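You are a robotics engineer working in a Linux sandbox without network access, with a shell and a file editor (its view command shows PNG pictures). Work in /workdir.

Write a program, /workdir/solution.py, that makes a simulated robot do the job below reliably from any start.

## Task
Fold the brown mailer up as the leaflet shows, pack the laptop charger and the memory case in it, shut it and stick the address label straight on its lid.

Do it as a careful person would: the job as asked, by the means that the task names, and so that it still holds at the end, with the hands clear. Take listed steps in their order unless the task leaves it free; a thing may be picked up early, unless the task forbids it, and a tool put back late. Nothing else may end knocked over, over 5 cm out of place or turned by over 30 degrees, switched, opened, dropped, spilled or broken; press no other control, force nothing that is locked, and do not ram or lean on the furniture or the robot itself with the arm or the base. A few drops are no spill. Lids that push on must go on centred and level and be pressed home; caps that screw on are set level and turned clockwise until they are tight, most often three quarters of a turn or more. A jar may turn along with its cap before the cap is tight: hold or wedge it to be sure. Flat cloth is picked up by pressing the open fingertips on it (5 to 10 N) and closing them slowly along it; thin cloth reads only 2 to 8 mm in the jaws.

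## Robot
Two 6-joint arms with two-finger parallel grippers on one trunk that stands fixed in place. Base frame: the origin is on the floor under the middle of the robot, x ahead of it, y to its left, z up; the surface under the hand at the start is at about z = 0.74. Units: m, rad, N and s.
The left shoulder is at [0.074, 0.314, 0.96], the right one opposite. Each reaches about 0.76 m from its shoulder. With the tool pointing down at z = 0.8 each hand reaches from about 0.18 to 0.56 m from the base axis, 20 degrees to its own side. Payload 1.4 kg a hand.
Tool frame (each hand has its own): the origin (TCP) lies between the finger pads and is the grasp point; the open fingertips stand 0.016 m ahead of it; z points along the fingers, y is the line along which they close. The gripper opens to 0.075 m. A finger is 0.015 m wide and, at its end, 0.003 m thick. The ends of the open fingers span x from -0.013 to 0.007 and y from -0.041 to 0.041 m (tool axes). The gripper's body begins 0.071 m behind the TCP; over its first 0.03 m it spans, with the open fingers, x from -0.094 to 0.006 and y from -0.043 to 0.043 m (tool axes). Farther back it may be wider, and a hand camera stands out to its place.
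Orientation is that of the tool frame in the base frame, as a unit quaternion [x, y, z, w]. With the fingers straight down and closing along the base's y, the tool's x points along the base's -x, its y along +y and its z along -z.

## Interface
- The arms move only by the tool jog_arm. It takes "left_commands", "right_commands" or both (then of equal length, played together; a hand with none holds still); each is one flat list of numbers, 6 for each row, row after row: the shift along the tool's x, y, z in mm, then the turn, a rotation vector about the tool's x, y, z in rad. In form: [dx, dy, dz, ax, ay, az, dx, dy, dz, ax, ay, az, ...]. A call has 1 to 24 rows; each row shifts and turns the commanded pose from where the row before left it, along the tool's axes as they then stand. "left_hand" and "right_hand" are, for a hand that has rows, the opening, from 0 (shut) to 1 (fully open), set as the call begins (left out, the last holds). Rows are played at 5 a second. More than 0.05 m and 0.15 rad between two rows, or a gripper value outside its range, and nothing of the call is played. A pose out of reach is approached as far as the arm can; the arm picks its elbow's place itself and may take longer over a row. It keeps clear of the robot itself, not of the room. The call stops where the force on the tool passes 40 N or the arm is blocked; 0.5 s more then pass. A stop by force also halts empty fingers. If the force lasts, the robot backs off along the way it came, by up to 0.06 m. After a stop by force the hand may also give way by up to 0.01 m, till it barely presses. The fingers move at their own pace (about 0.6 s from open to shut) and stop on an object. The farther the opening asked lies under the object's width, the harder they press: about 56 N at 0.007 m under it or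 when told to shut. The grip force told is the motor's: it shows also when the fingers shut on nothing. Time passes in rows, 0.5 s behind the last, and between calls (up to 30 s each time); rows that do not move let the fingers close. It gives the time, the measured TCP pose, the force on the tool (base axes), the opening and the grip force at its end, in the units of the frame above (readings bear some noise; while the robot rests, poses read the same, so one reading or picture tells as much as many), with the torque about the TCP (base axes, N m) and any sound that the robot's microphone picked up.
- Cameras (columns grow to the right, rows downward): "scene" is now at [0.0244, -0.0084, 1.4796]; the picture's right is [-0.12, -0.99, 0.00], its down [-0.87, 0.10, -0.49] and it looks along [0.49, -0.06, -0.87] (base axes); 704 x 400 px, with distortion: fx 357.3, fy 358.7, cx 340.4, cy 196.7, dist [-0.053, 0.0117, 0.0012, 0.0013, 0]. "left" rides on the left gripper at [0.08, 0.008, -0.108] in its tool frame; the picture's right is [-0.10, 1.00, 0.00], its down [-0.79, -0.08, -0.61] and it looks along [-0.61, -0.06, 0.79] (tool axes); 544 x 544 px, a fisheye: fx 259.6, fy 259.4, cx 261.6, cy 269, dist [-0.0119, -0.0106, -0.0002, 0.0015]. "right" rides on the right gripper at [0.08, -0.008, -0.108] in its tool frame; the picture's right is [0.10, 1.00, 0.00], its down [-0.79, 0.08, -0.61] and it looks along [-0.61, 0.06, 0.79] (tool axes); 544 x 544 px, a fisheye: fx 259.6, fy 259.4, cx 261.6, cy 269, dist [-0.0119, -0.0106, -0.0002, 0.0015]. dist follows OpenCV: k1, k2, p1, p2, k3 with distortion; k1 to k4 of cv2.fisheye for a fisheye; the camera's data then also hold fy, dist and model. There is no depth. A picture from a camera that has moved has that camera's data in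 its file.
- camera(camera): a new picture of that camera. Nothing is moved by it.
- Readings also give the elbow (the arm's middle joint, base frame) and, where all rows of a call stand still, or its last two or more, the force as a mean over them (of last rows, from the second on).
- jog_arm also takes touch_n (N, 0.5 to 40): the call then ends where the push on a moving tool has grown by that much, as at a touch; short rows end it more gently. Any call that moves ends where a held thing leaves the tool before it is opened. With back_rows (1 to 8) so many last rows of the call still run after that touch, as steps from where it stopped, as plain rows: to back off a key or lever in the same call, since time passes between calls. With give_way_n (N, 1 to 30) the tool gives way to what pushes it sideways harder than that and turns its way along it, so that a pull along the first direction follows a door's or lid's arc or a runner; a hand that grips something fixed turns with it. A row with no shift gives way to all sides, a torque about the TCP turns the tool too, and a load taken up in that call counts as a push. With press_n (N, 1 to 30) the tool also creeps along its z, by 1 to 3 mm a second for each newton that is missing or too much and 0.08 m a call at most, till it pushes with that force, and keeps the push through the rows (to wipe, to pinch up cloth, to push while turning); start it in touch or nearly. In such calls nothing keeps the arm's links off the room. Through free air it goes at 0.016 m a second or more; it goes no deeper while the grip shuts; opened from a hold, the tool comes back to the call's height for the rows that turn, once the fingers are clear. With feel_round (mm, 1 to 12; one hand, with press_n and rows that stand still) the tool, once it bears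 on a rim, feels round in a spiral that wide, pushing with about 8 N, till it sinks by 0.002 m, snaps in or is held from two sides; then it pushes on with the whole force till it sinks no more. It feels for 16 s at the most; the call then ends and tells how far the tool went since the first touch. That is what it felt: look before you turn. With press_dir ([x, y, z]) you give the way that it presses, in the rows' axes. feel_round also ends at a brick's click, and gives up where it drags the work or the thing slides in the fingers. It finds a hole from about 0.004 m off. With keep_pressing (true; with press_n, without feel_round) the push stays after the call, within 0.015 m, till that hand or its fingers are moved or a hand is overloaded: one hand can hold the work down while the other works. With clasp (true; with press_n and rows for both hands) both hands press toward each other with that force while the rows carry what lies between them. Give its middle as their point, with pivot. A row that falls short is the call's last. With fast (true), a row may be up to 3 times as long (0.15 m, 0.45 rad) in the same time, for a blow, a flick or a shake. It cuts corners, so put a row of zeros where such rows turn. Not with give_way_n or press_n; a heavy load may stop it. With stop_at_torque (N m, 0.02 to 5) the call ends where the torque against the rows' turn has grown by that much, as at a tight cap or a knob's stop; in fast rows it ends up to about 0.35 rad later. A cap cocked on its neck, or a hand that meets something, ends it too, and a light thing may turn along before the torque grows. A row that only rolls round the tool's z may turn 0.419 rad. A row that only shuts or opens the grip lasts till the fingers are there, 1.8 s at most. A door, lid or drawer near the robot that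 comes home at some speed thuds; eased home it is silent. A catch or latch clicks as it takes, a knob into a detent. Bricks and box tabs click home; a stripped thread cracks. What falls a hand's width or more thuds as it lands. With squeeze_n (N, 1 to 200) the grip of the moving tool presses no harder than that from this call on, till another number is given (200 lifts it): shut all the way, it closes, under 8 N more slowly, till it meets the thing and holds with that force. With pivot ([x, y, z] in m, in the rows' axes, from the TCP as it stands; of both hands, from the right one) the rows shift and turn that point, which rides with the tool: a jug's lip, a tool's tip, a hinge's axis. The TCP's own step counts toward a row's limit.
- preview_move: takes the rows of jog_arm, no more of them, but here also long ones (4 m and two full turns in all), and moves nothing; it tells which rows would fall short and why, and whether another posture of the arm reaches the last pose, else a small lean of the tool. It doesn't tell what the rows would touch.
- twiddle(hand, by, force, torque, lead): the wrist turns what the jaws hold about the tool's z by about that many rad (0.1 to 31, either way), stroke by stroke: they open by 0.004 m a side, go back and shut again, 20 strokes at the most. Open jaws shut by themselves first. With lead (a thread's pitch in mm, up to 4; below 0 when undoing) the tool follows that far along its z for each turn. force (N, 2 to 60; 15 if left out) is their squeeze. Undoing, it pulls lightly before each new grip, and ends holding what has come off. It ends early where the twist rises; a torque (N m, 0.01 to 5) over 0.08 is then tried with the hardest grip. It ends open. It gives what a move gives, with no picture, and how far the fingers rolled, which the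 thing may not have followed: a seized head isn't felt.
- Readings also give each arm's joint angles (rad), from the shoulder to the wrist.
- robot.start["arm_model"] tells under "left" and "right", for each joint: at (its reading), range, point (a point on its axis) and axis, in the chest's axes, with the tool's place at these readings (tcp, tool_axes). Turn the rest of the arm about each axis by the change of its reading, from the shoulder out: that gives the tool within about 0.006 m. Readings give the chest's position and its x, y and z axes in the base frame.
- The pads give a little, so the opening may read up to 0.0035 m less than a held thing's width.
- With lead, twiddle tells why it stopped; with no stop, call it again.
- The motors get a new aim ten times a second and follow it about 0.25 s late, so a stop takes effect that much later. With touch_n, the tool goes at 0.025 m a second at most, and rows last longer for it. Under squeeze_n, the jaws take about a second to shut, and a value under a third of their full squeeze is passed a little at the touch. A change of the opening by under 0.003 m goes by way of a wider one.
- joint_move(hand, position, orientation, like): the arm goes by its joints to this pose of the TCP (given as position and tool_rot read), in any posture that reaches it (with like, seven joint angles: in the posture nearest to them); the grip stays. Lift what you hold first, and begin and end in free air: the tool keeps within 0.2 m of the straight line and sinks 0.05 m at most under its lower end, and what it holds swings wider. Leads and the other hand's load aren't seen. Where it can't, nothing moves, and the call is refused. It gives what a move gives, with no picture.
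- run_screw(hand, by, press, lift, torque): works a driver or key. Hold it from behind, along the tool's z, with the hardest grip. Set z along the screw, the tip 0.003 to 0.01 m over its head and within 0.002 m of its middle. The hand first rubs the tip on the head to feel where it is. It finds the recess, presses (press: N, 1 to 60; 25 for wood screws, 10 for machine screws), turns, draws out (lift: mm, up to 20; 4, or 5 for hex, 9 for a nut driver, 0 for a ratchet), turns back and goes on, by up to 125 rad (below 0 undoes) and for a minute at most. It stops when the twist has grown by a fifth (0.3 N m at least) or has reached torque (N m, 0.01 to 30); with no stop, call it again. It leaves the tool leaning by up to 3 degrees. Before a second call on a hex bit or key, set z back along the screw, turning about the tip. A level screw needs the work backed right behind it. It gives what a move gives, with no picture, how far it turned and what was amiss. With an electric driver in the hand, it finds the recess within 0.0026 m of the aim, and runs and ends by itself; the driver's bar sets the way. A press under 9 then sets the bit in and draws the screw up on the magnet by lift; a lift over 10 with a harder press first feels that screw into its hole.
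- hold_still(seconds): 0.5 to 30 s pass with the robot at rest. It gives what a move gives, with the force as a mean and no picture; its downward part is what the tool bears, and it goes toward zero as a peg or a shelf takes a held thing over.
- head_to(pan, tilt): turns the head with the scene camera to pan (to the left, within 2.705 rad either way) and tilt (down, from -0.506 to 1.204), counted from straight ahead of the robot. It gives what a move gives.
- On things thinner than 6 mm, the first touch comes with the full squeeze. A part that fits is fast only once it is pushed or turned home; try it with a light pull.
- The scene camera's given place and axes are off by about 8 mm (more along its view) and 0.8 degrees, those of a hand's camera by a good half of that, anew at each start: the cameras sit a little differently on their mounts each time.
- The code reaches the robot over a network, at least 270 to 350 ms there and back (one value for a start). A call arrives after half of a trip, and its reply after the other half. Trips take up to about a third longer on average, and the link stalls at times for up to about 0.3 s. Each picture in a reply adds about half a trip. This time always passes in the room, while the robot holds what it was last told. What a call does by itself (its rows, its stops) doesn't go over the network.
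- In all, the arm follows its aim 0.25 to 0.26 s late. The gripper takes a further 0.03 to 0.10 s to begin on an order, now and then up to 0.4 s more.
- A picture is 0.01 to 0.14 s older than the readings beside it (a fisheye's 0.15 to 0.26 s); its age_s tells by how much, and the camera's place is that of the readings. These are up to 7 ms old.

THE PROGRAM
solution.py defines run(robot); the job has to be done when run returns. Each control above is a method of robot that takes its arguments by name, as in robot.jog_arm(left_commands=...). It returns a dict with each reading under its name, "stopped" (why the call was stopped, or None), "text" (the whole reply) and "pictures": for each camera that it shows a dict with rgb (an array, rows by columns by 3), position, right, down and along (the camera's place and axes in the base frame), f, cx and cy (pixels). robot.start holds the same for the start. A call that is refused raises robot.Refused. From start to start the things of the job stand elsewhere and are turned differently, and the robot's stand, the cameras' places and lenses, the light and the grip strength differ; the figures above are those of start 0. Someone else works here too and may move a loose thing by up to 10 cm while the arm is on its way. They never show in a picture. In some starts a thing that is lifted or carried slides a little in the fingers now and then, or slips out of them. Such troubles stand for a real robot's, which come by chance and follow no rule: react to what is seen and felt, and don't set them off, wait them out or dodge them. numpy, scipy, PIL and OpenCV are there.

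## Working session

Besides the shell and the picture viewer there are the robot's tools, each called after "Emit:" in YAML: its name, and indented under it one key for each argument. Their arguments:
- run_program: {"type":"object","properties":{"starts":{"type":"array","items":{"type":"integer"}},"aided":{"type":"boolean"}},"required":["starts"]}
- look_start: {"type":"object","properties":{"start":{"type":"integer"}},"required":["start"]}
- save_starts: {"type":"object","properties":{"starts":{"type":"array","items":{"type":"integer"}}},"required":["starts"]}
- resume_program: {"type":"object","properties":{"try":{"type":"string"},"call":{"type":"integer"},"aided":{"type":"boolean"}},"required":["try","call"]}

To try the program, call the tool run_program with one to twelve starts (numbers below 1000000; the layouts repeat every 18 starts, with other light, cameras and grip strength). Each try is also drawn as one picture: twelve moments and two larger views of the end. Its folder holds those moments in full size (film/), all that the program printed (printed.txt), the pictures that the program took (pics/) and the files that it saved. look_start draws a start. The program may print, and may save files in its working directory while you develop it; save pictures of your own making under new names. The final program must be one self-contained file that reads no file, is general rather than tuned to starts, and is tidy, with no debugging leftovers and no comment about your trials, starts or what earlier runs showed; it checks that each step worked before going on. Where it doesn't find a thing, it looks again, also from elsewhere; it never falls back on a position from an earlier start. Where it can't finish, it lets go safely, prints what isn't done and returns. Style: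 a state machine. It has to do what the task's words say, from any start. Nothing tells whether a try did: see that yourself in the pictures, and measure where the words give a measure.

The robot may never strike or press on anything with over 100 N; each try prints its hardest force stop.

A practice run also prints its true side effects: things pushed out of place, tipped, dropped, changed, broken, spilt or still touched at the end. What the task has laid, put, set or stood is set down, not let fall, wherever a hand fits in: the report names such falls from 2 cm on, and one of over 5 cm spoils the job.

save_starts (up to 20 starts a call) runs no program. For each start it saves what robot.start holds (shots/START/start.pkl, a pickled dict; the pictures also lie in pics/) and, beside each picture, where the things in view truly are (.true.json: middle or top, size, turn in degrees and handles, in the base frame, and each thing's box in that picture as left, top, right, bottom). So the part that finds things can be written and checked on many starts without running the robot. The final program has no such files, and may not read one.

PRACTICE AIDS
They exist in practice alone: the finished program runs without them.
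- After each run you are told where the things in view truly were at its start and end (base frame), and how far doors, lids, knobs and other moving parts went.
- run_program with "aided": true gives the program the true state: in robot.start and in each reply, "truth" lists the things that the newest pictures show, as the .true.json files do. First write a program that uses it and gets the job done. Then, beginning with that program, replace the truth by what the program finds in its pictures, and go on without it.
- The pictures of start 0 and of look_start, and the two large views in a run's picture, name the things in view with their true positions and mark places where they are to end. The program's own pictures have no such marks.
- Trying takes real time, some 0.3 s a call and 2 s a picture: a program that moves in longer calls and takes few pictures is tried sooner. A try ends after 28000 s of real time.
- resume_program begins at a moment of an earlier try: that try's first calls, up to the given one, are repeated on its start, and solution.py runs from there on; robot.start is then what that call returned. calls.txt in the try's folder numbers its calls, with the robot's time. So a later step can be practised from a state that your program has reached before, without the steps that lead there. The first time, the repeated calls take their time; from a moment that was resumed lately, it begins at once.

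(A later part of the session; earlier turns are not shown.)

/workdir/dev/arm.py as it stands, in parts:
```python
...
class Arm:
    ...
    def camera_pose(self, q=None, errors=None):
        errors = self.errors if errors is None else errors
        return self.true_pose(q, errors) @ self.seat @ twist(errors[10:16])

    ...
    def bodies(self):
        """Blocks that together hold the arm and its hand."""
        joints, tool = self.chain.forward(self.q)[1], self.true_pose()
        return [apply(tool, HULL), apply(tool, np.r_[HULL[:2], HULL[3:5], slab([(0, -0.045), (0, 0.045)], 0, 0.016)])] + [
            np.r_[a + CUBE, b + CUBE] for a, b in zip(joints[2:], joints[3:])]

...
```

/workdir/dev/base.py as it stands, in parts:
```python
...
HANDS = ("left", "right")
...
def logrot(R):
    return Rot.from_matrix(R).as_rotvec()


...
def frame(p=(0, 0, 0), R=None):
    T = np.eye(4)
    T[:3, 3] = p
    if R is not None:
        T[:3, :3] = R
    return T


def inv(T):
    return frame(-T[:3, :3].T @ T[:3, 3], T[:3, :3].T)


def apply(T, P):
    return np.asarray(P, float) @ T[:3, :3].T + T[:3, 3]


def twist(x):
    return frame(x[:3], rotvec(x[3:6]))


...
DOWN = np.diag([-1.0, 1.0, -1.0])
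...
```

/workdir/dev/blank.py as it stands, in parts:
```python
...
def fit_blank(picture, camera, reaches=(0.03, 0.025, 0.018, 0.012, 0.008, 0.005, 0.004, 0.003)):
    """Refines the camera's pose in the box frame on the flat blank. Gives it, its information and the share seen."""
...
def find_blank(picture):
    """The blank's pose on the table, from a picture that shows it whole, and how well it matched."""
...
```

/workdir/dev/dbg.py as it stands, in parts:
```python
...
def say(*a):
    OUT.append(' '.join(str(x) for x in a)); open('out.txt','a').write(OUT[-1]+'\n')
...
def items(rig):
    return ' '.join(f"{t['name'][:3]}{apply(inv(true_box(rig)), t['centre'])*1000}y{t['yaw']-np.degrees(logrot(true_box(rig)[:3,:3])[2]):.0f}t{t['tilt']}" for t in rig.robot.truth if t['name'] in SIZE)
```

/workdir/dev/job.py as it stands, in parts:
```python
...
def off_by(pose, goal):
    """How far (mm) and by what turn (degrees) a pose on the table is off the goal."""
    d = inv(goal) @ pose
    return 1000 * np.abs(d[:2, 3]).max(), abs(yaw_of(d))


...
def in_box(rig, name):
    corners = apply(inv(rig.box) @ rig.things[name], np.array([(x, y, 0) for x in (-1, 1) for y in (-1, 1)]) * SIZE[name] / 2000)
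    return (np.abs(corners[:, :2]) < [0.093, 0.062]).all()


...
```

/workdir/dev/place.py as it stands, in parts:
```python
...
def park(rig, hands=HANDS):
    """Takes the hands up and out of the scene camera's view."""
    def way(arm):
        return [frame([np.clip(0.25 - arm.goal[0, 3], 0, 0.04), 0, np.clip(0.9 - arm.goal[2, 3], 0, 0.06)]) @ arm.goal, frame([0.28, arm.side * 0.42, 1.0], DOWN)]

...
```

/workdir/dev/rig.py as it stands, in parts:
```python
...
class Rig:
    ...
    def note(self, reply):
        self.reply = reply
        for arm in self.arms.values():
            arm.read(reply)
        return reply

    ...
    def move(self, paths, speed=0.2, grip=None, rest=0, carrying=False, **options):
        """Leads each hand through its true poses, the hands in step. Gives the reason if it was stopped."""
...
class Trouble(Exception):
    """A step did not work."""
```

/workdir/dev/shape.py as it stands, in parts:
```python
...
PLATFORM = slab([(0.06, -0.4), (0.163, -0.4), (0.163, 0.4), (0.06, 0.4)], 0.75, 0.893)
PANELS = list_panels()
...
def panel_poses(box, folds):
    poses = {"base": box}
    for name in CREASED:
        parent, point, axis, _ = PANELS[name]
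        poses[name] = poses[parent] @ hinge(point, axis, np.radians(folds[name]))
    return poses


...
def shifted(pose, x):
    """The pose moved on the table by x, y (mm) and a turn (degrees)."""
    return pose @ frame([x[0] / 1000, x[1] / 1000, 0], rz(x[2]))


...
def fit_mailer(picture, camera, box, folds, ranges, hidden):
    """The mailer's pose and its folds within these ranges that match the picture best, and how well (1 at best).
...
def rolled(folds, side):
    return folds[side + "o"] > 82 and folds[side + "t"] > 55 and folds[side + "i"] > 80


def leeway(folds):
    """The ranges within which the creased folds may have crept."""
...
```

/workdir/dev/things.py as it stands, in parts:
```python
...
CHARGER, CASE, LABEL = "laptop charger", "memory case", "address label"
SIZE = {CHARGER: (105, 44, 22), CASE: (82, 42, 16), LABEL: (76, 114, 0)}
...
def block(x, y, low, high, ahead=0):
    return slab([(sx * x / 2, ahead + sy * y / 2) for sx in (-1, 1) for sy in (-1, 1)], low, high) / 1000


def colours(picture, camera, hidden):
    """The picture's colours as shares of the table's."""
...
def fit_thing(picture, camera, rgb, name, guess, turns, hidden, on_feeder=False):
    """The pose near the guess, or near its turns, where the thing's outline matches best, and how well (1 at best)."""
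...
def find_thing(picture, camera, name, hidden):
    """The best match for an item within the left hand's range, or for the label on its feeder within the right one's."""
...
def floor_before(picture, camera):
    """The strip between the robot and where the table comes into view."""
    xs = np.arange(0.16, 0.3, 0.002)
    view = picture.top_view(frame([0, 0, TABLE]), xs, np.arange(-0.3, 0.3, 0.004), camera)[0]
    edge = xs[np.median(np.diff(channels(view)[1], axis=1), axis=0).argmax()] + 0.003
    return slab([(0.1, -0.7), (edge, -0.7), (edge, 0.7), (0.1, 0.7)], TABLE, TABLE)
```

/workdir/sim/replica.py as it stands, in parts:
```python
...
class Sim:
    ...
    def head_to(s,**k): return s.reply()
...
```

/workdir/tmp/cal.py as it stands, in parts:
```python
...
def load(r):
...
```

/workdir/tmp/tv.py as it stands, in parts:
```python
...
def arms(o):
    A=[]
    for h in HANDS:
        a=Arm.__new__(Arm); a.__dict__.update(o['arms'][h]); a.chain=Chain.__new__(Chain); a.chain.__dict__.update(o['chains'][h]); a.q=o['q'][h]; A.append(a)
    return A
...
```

View /workdir/tmp/a.png

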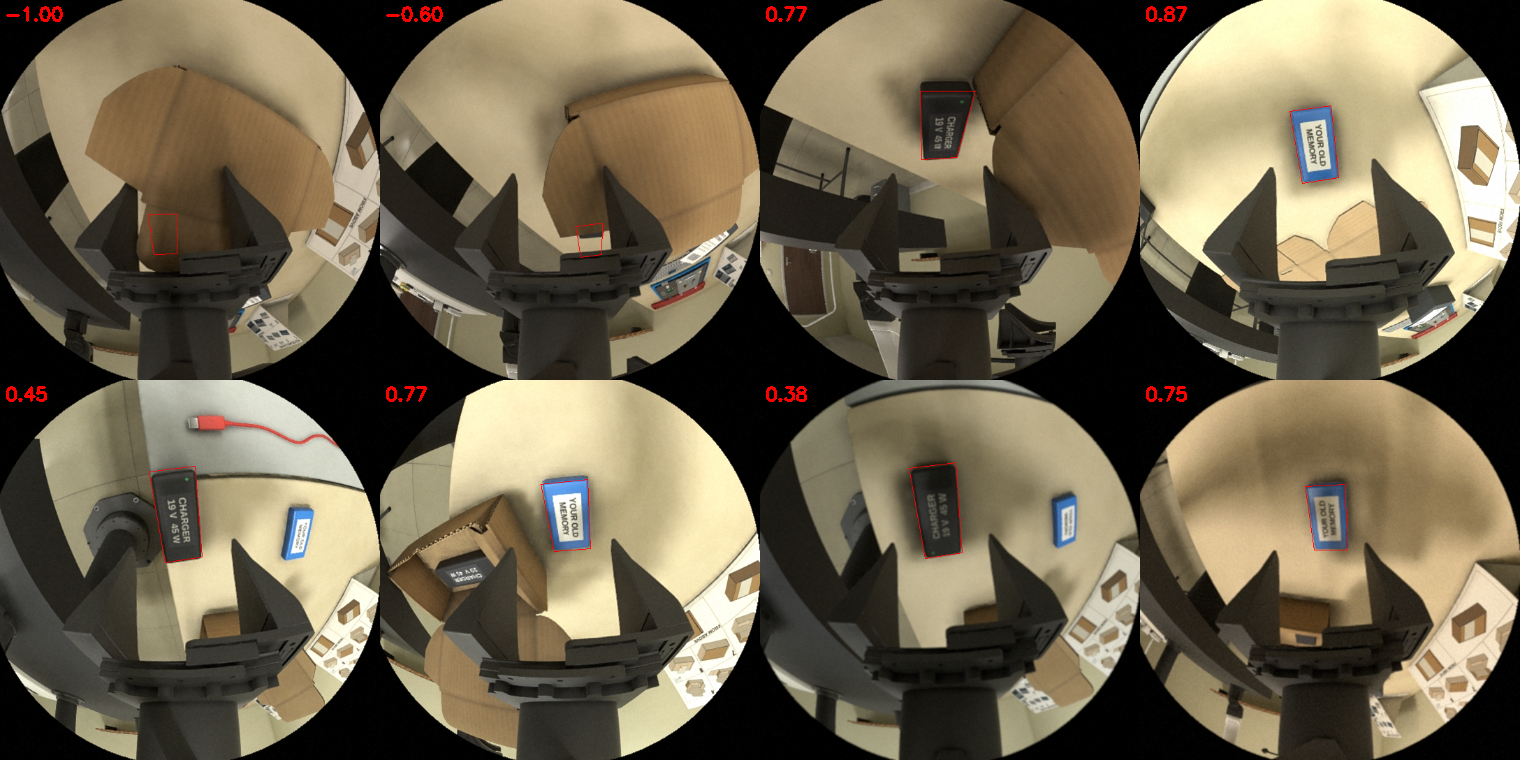

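```bash
cd /workdir; cat > dev/look.py <<'E'


# ---------------------------------------------------------------- looking
SHUT = dict(B=(89, 92), L=(88, 92), T=(86, 90))
AJAR = dict(L=(-10, 78), T=(20, 90))
LOCKED = dict(o=90, t=80, i=100, fe=90, be=90)
VANTAGES = ((0.28, 0.42, 1.0), (0.3, 0.2, 1.0), (0.42, 0.33, 0.97))


def body_of(name, pose, margin=0):
    x, y, z = SIZE[name]
    return apply(pose, block(x + margin, y + margin, 0, z))


def sight(rig, camera="scene"):
    """A new picture, where its camera truly is, and what of the robot stands in its way."""
    picture = rig.picture(camera)
    hidden = [PLATFORM] + [body for h, arm in rig.arms.items() for body in (arm.bodies()[1:2] if h == camera else arm.bodies())]
    return picture, picture.pose @ rig.seat if camera == "scene" else rig.arms[camera].camera_pose(), hidden


def settle_camera(rig, picture, spread):
    """Fits the scene camera's seat to the flat blank, whose place is known within the spread (mm, mm, degrees)."""
    seen, information, share = fit_blank(picture, inv(rig.box) @ picture.pose @ rig.seat)
    if share < 0.4:
        return False
    weight = np.linalg.cholesky(information / 4).T
    scale = np.r_[[0.006] * 3, [0.01] * 3, spread]

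    def residual(x):
        gap = inv(shifted(rig.box, x[6:]) @ seen) @ picture.pose @ twist(x)
        return np.r_[weight @ np.r_[gap[:3, 3], logrot(gap[:3, :3])], x / scale]

    x = least_squares(residual, np.zeros(9), x_scale=scale).x
    rig.box, rig.seat = shifted(rig.box, x[6:]), twist(x)
    say('seat', share, x[:6] * 1000, x[6:])
    return True


def find_mailer(rig):
    """Finds the flat blank, with the head turned this way and that until it shows."""
    park(rig)
    for pan, tilt in ((0, 1.0), (0.15, 0.9), (-0.15, 1.1)):
        rig.note(rig.robot.head_to(pan=pan, tilt=tilt))
        picture = rig.picture("scene")
        rig.box = find_blank(picture)
        if settle_camera(rig, picture, (100, 100, 20)):
            rig.floor = floor_before(picture, picture.pose @ rig.seat)
            return
    raise Trouble("no flat mailer is to be seen")


def look(rig, *changes, hands=HANDS):
    """Takes the hands away and sees where the mailer is and how it is folded.

    Each change is one guess at what has become of the folds: the ranges that they now lie in.
    """
    park(rig, hands)
    picture, camera, hidden = rig.seen = sight(rig)
    hidden = hidden + [body_of(LABEL, rig.things[LABEL], 25)]

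    def best_from(box):
        return max((fit_mailer(picture, camera, box, rig.folds, {**leeway(rig.folds), **change}, hidden)
                    for change in changes or [{}]), key=lambda fit: fit.score)

    fit = best_from(rig.box)
    if fit.quality < 0.8:
        say('WIDE', fit.quality)
        moves = product((-70, 0, 70), (-70, 0, 70), (-25, 0, 25))
        moved = max((fit_mailer(picture, camera, shifted(rig.box, m), fit.folds, {}, hidden) for m in moves), key=lambda fit: fit.score)
        fit = max(fit, best_from(moved.pose), key=lambda fit: fit.score)
    rig.box, rig.folds = fit.pose, fit.folds
    rig.folds.update({side + n: angle for side in "lr" if rolled(fit.folds, side) for n, angle in LOCKED.items()})
    compare(rig, fit)
    if fit.quality < 0.55:
        raise Trouble("the mailer does not look as it should")


def search(rig, name, picture, camera, hidden):
    """The thing where it was last seen or put, or else the best match anywhere."""
    if name in rig.things:
        fit = fit_thing(picture, camera, colours(picture, camera, hidden), name, rig.things[name], [0], hidden, name == LABEL)
        if fit.quality > 0.5 or fit.quality > 0.25 and name != LABEL and in_box(rig.box, fit.pose, name):
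            return fit.pose
    fit = find_thing(picture, camera, name, hidden)
    return fit.pose if fit.quality > 0.42 else None


def locate(rig, name):
    """Finds an item, or the label on its feeder: in the last scene picture, or else with a hand's camera."""
    hand = "right" if name == LABEL else "left"
    walls = [apply(panel_poses(rig.box, rig.folds)["F"], PANELS["F"][3])] if rig.folds["F"] > 60 else []
    covers = walls + [body_of(CASE, rig.things[CASE])] if name == CHARGER else walls
    picture, camera, hidden = rig.seen
    pose = search(rig, name, picture, camera, hidden + covers + [rig.floor])
    for x, y, z in VANTAGES:
        if pose is None:
            say('VANTAGE', name)
            rig.move({hand: [frame([x, rig.arms[hand].side * y, z], DOWN)]}, grip={hand: 0.075}, rest=1)
            picture, camera, hidden = sight(rig, hand)
            pose = search(rig, name, picture, camera, hidden + covers)
    if pose is None:
        raise Trouble(f"the {name} is not to be found")
    rig.things[name] = pose
    compare_thing(rig, name)


def find_items(rig):
    look(rig)
    locate(rig, CASE)
    locate(rig, CHARGER)


def look_closely(rig, hand, name):
    """Corrects the place of the thing below the hand. Gives the shift in mm, or None if the thing is gone."""
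    picture, camera, hidden = sight(rig, hand)
    before = rig.things[name]
    fit = fit_thing(picture, camera, colours(picture, camera, hidden), name, before, [0], hidden, name == LABEL)
    say('close', name, fit.quality, off_by(fit.pose, before))
    if fit.quality < 0.3:
        return None
    rig.things[name] = fit.pose
    compare_thing(rig, name)
    return max(off_by(fit.pose, before))
E
ls runs/069*/ runs/069*/pics; cat runs/069*/out.txt | cut -c1-220; cat runs/069*/printed.txt | tail -20 | cut -c1-300
```

```text
runs/069_start9/:
calls.txt
film
film.png
log.pkl
out.txt
pics
printed.txt
solution.py

runs/069_start9/pics:
471_scene.json
471_scene.png
477_scene.json
477_scene.png
482_right.json
482_right.png
484_right.json
484_right.png
486_right.json
486_right.png
488_right.json
488_right.png
490_right.json
490_right.png
492_right.json
492_right.png
496_left.json
496_left.png
498_right.json
498_right.png
500_right.json
500_right.png
505_scene.json
505_scene.png
529_scene.json
529_scene.png
resumed 416 959.8 960.2 0.005400000000000207
camera 0
resync left [-3.8 -0.9  2.6]
resync right [ -1.3   1.5 -10.2]
#422 look B=91 F=85 L=91 T=88 lfe=90 li=100 lo=90 lt=79 rfe=90 ri=101 ro=90 rt=79
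#426 at label r(364,-133,76)F(-0,-1,2)w30 B=91 F=85 L=91 T=88 lfe=90 li=100 lo=90 lt=79 rfe=90 ri=101 ro=90 rt=79
#428 pinched r(366,-124,92)F(-2,1,3)w0 B=91 F=85 L=91 T=88 lfe=90 li=100 lo=90 lt=79 rfe=90 ri=101 ro=90 rt=79 stopped in row 2 (right hand): the force on the tool passed 
#430 peeled r(387,-105,163)F(-0,0,-1)w0 B=91 F=85 L=91 T=88 lfe=90 li=100 lo=90 lt=79 rfe=90 ri=101 ro=90 rt=79
  label [404.4 -83.1 124. ] y-112.0 t54 [ 78. 169.]
#432 above r(18,-29,135)F(1,1,0)w0 B=91 F=85 L=91 T=88 lfe=90 li=100 lo=90 lt=79 rfe=90 ri=101 ro=90 rt=79
  label [ 19.4  11.7 103. ] y-77.0 t43 [ 66. 140.]
#434 touch r(18,-28,124)F(-0,1,1)w0 B=91 F=85 L=91 T=88 lfe=90 li=100 lo=90 lt=79 rfe=90 ri=101 ro=90 rt=79 rw=93 |419,22,-76
  label [19.4 15.8 96. ] y-77.0 t36 [ 64. 129.]
#436 laid r(17,-53,76)F(1,-2,4)w0 B=91 F=85 L=91 T=88 lfe=90 li=100 lo=90 lt=79 rfe=90 ri=101 ro=90 rt=79 rw=93 |418,22,-77
  label [18.2 -1.1 72. ] y-78.0 t2 [63. 81.]
#440 pinned l(-20,-12,66)F(0,0,10)w0 B=91 F=85 L=91 T=88 lfe=90 li=100 lo=90 lt=79 rfe=90 ri=101 ro=90 rt=79 rw=93 |418,22,-77
  label [18.2 -1.1 72. ] y-78.0 t2 [63. 81.]
#442 opened r(17,-55,69)F(0,-1,0)w8 B=91 F=85 L=91 T=88 lfe=90 li=100 lo=90 lt=79 lw=94 rfe=90 ri=101 ro=90 rt=79 rw=93 |418,22,-77
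  label [19.  -2.3 67. ] y-78.0 t2 [63. 70.]
#444 drawn r(18,-86,73)F(-1,2,-2)w8 B=91 F=85 L=91 T=88 lfe=90 li=100 lo=90 lt=79 lw=94 rfe=90 ri=101 ro=90 rt=79 rw=93 |418,22,-77
  label [18.7 -3.3 65. ] y-78.0 t2 [63. 66.]
resync right [0.6 0.4 2.3]
#450 look B=91 F=85 L=91 T=88 lfe=90 li=100 lo=90 lt=79 lw=94 rfe=90 ri=101 ro=90 rt=79 rw=93 |418,22,-77
  label [18.7 -3.3 64. ] y-78.0 t2 [61. 66.]
#473 look B=91 F=85 L=91 T=88 lfe=90 li=100 lo=90 lt=79 lw=93 rfe=90 ri=101 ro=90 rt=78 rw=93 |436,47,-73
  label [19.  -2.7 64. ] y-74.0 t2 [61. 66.]
```

```bash
cd /workdir; python3 - <<'E'
import pickle,cv2,numpy as np
d=pickle.load(open('runs/069_start9/log.pkl','rb'))
ims=[cv2.putText(cv2.resize(np.array(e['pic']['rgb']),(400,400)),e['tag'],(5,20),0,0.7,(255,0,0),2) for e in d['log'] if e['cam']=='right'][:8]
cv2.imwrite('tmp/a.png',np.vstack([np.hstack(ims[:4]),np.hstack(ims[4:])])[...,::-1])
print([t for t in d['log'][-1]['truth'] if 'label' in t['name']])
E
```

```text
[{'name': 'address label', 'centre': [0.439, 0.028, 0.804], 'size': [0.076, 0.114, 0.0], 'yaw': -74.0, 'tilt': 2, 'foot_top_z': [0.801, 0.806]}, {'name': 'label feeder', 'centre': [0.441, -0.388, 0.777], 'size': [0.12, 0.118, 0.075], 'yaw': -112.0, 'tilt': 0, 'foot_top_z': [0.74, 0.815]}]
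```

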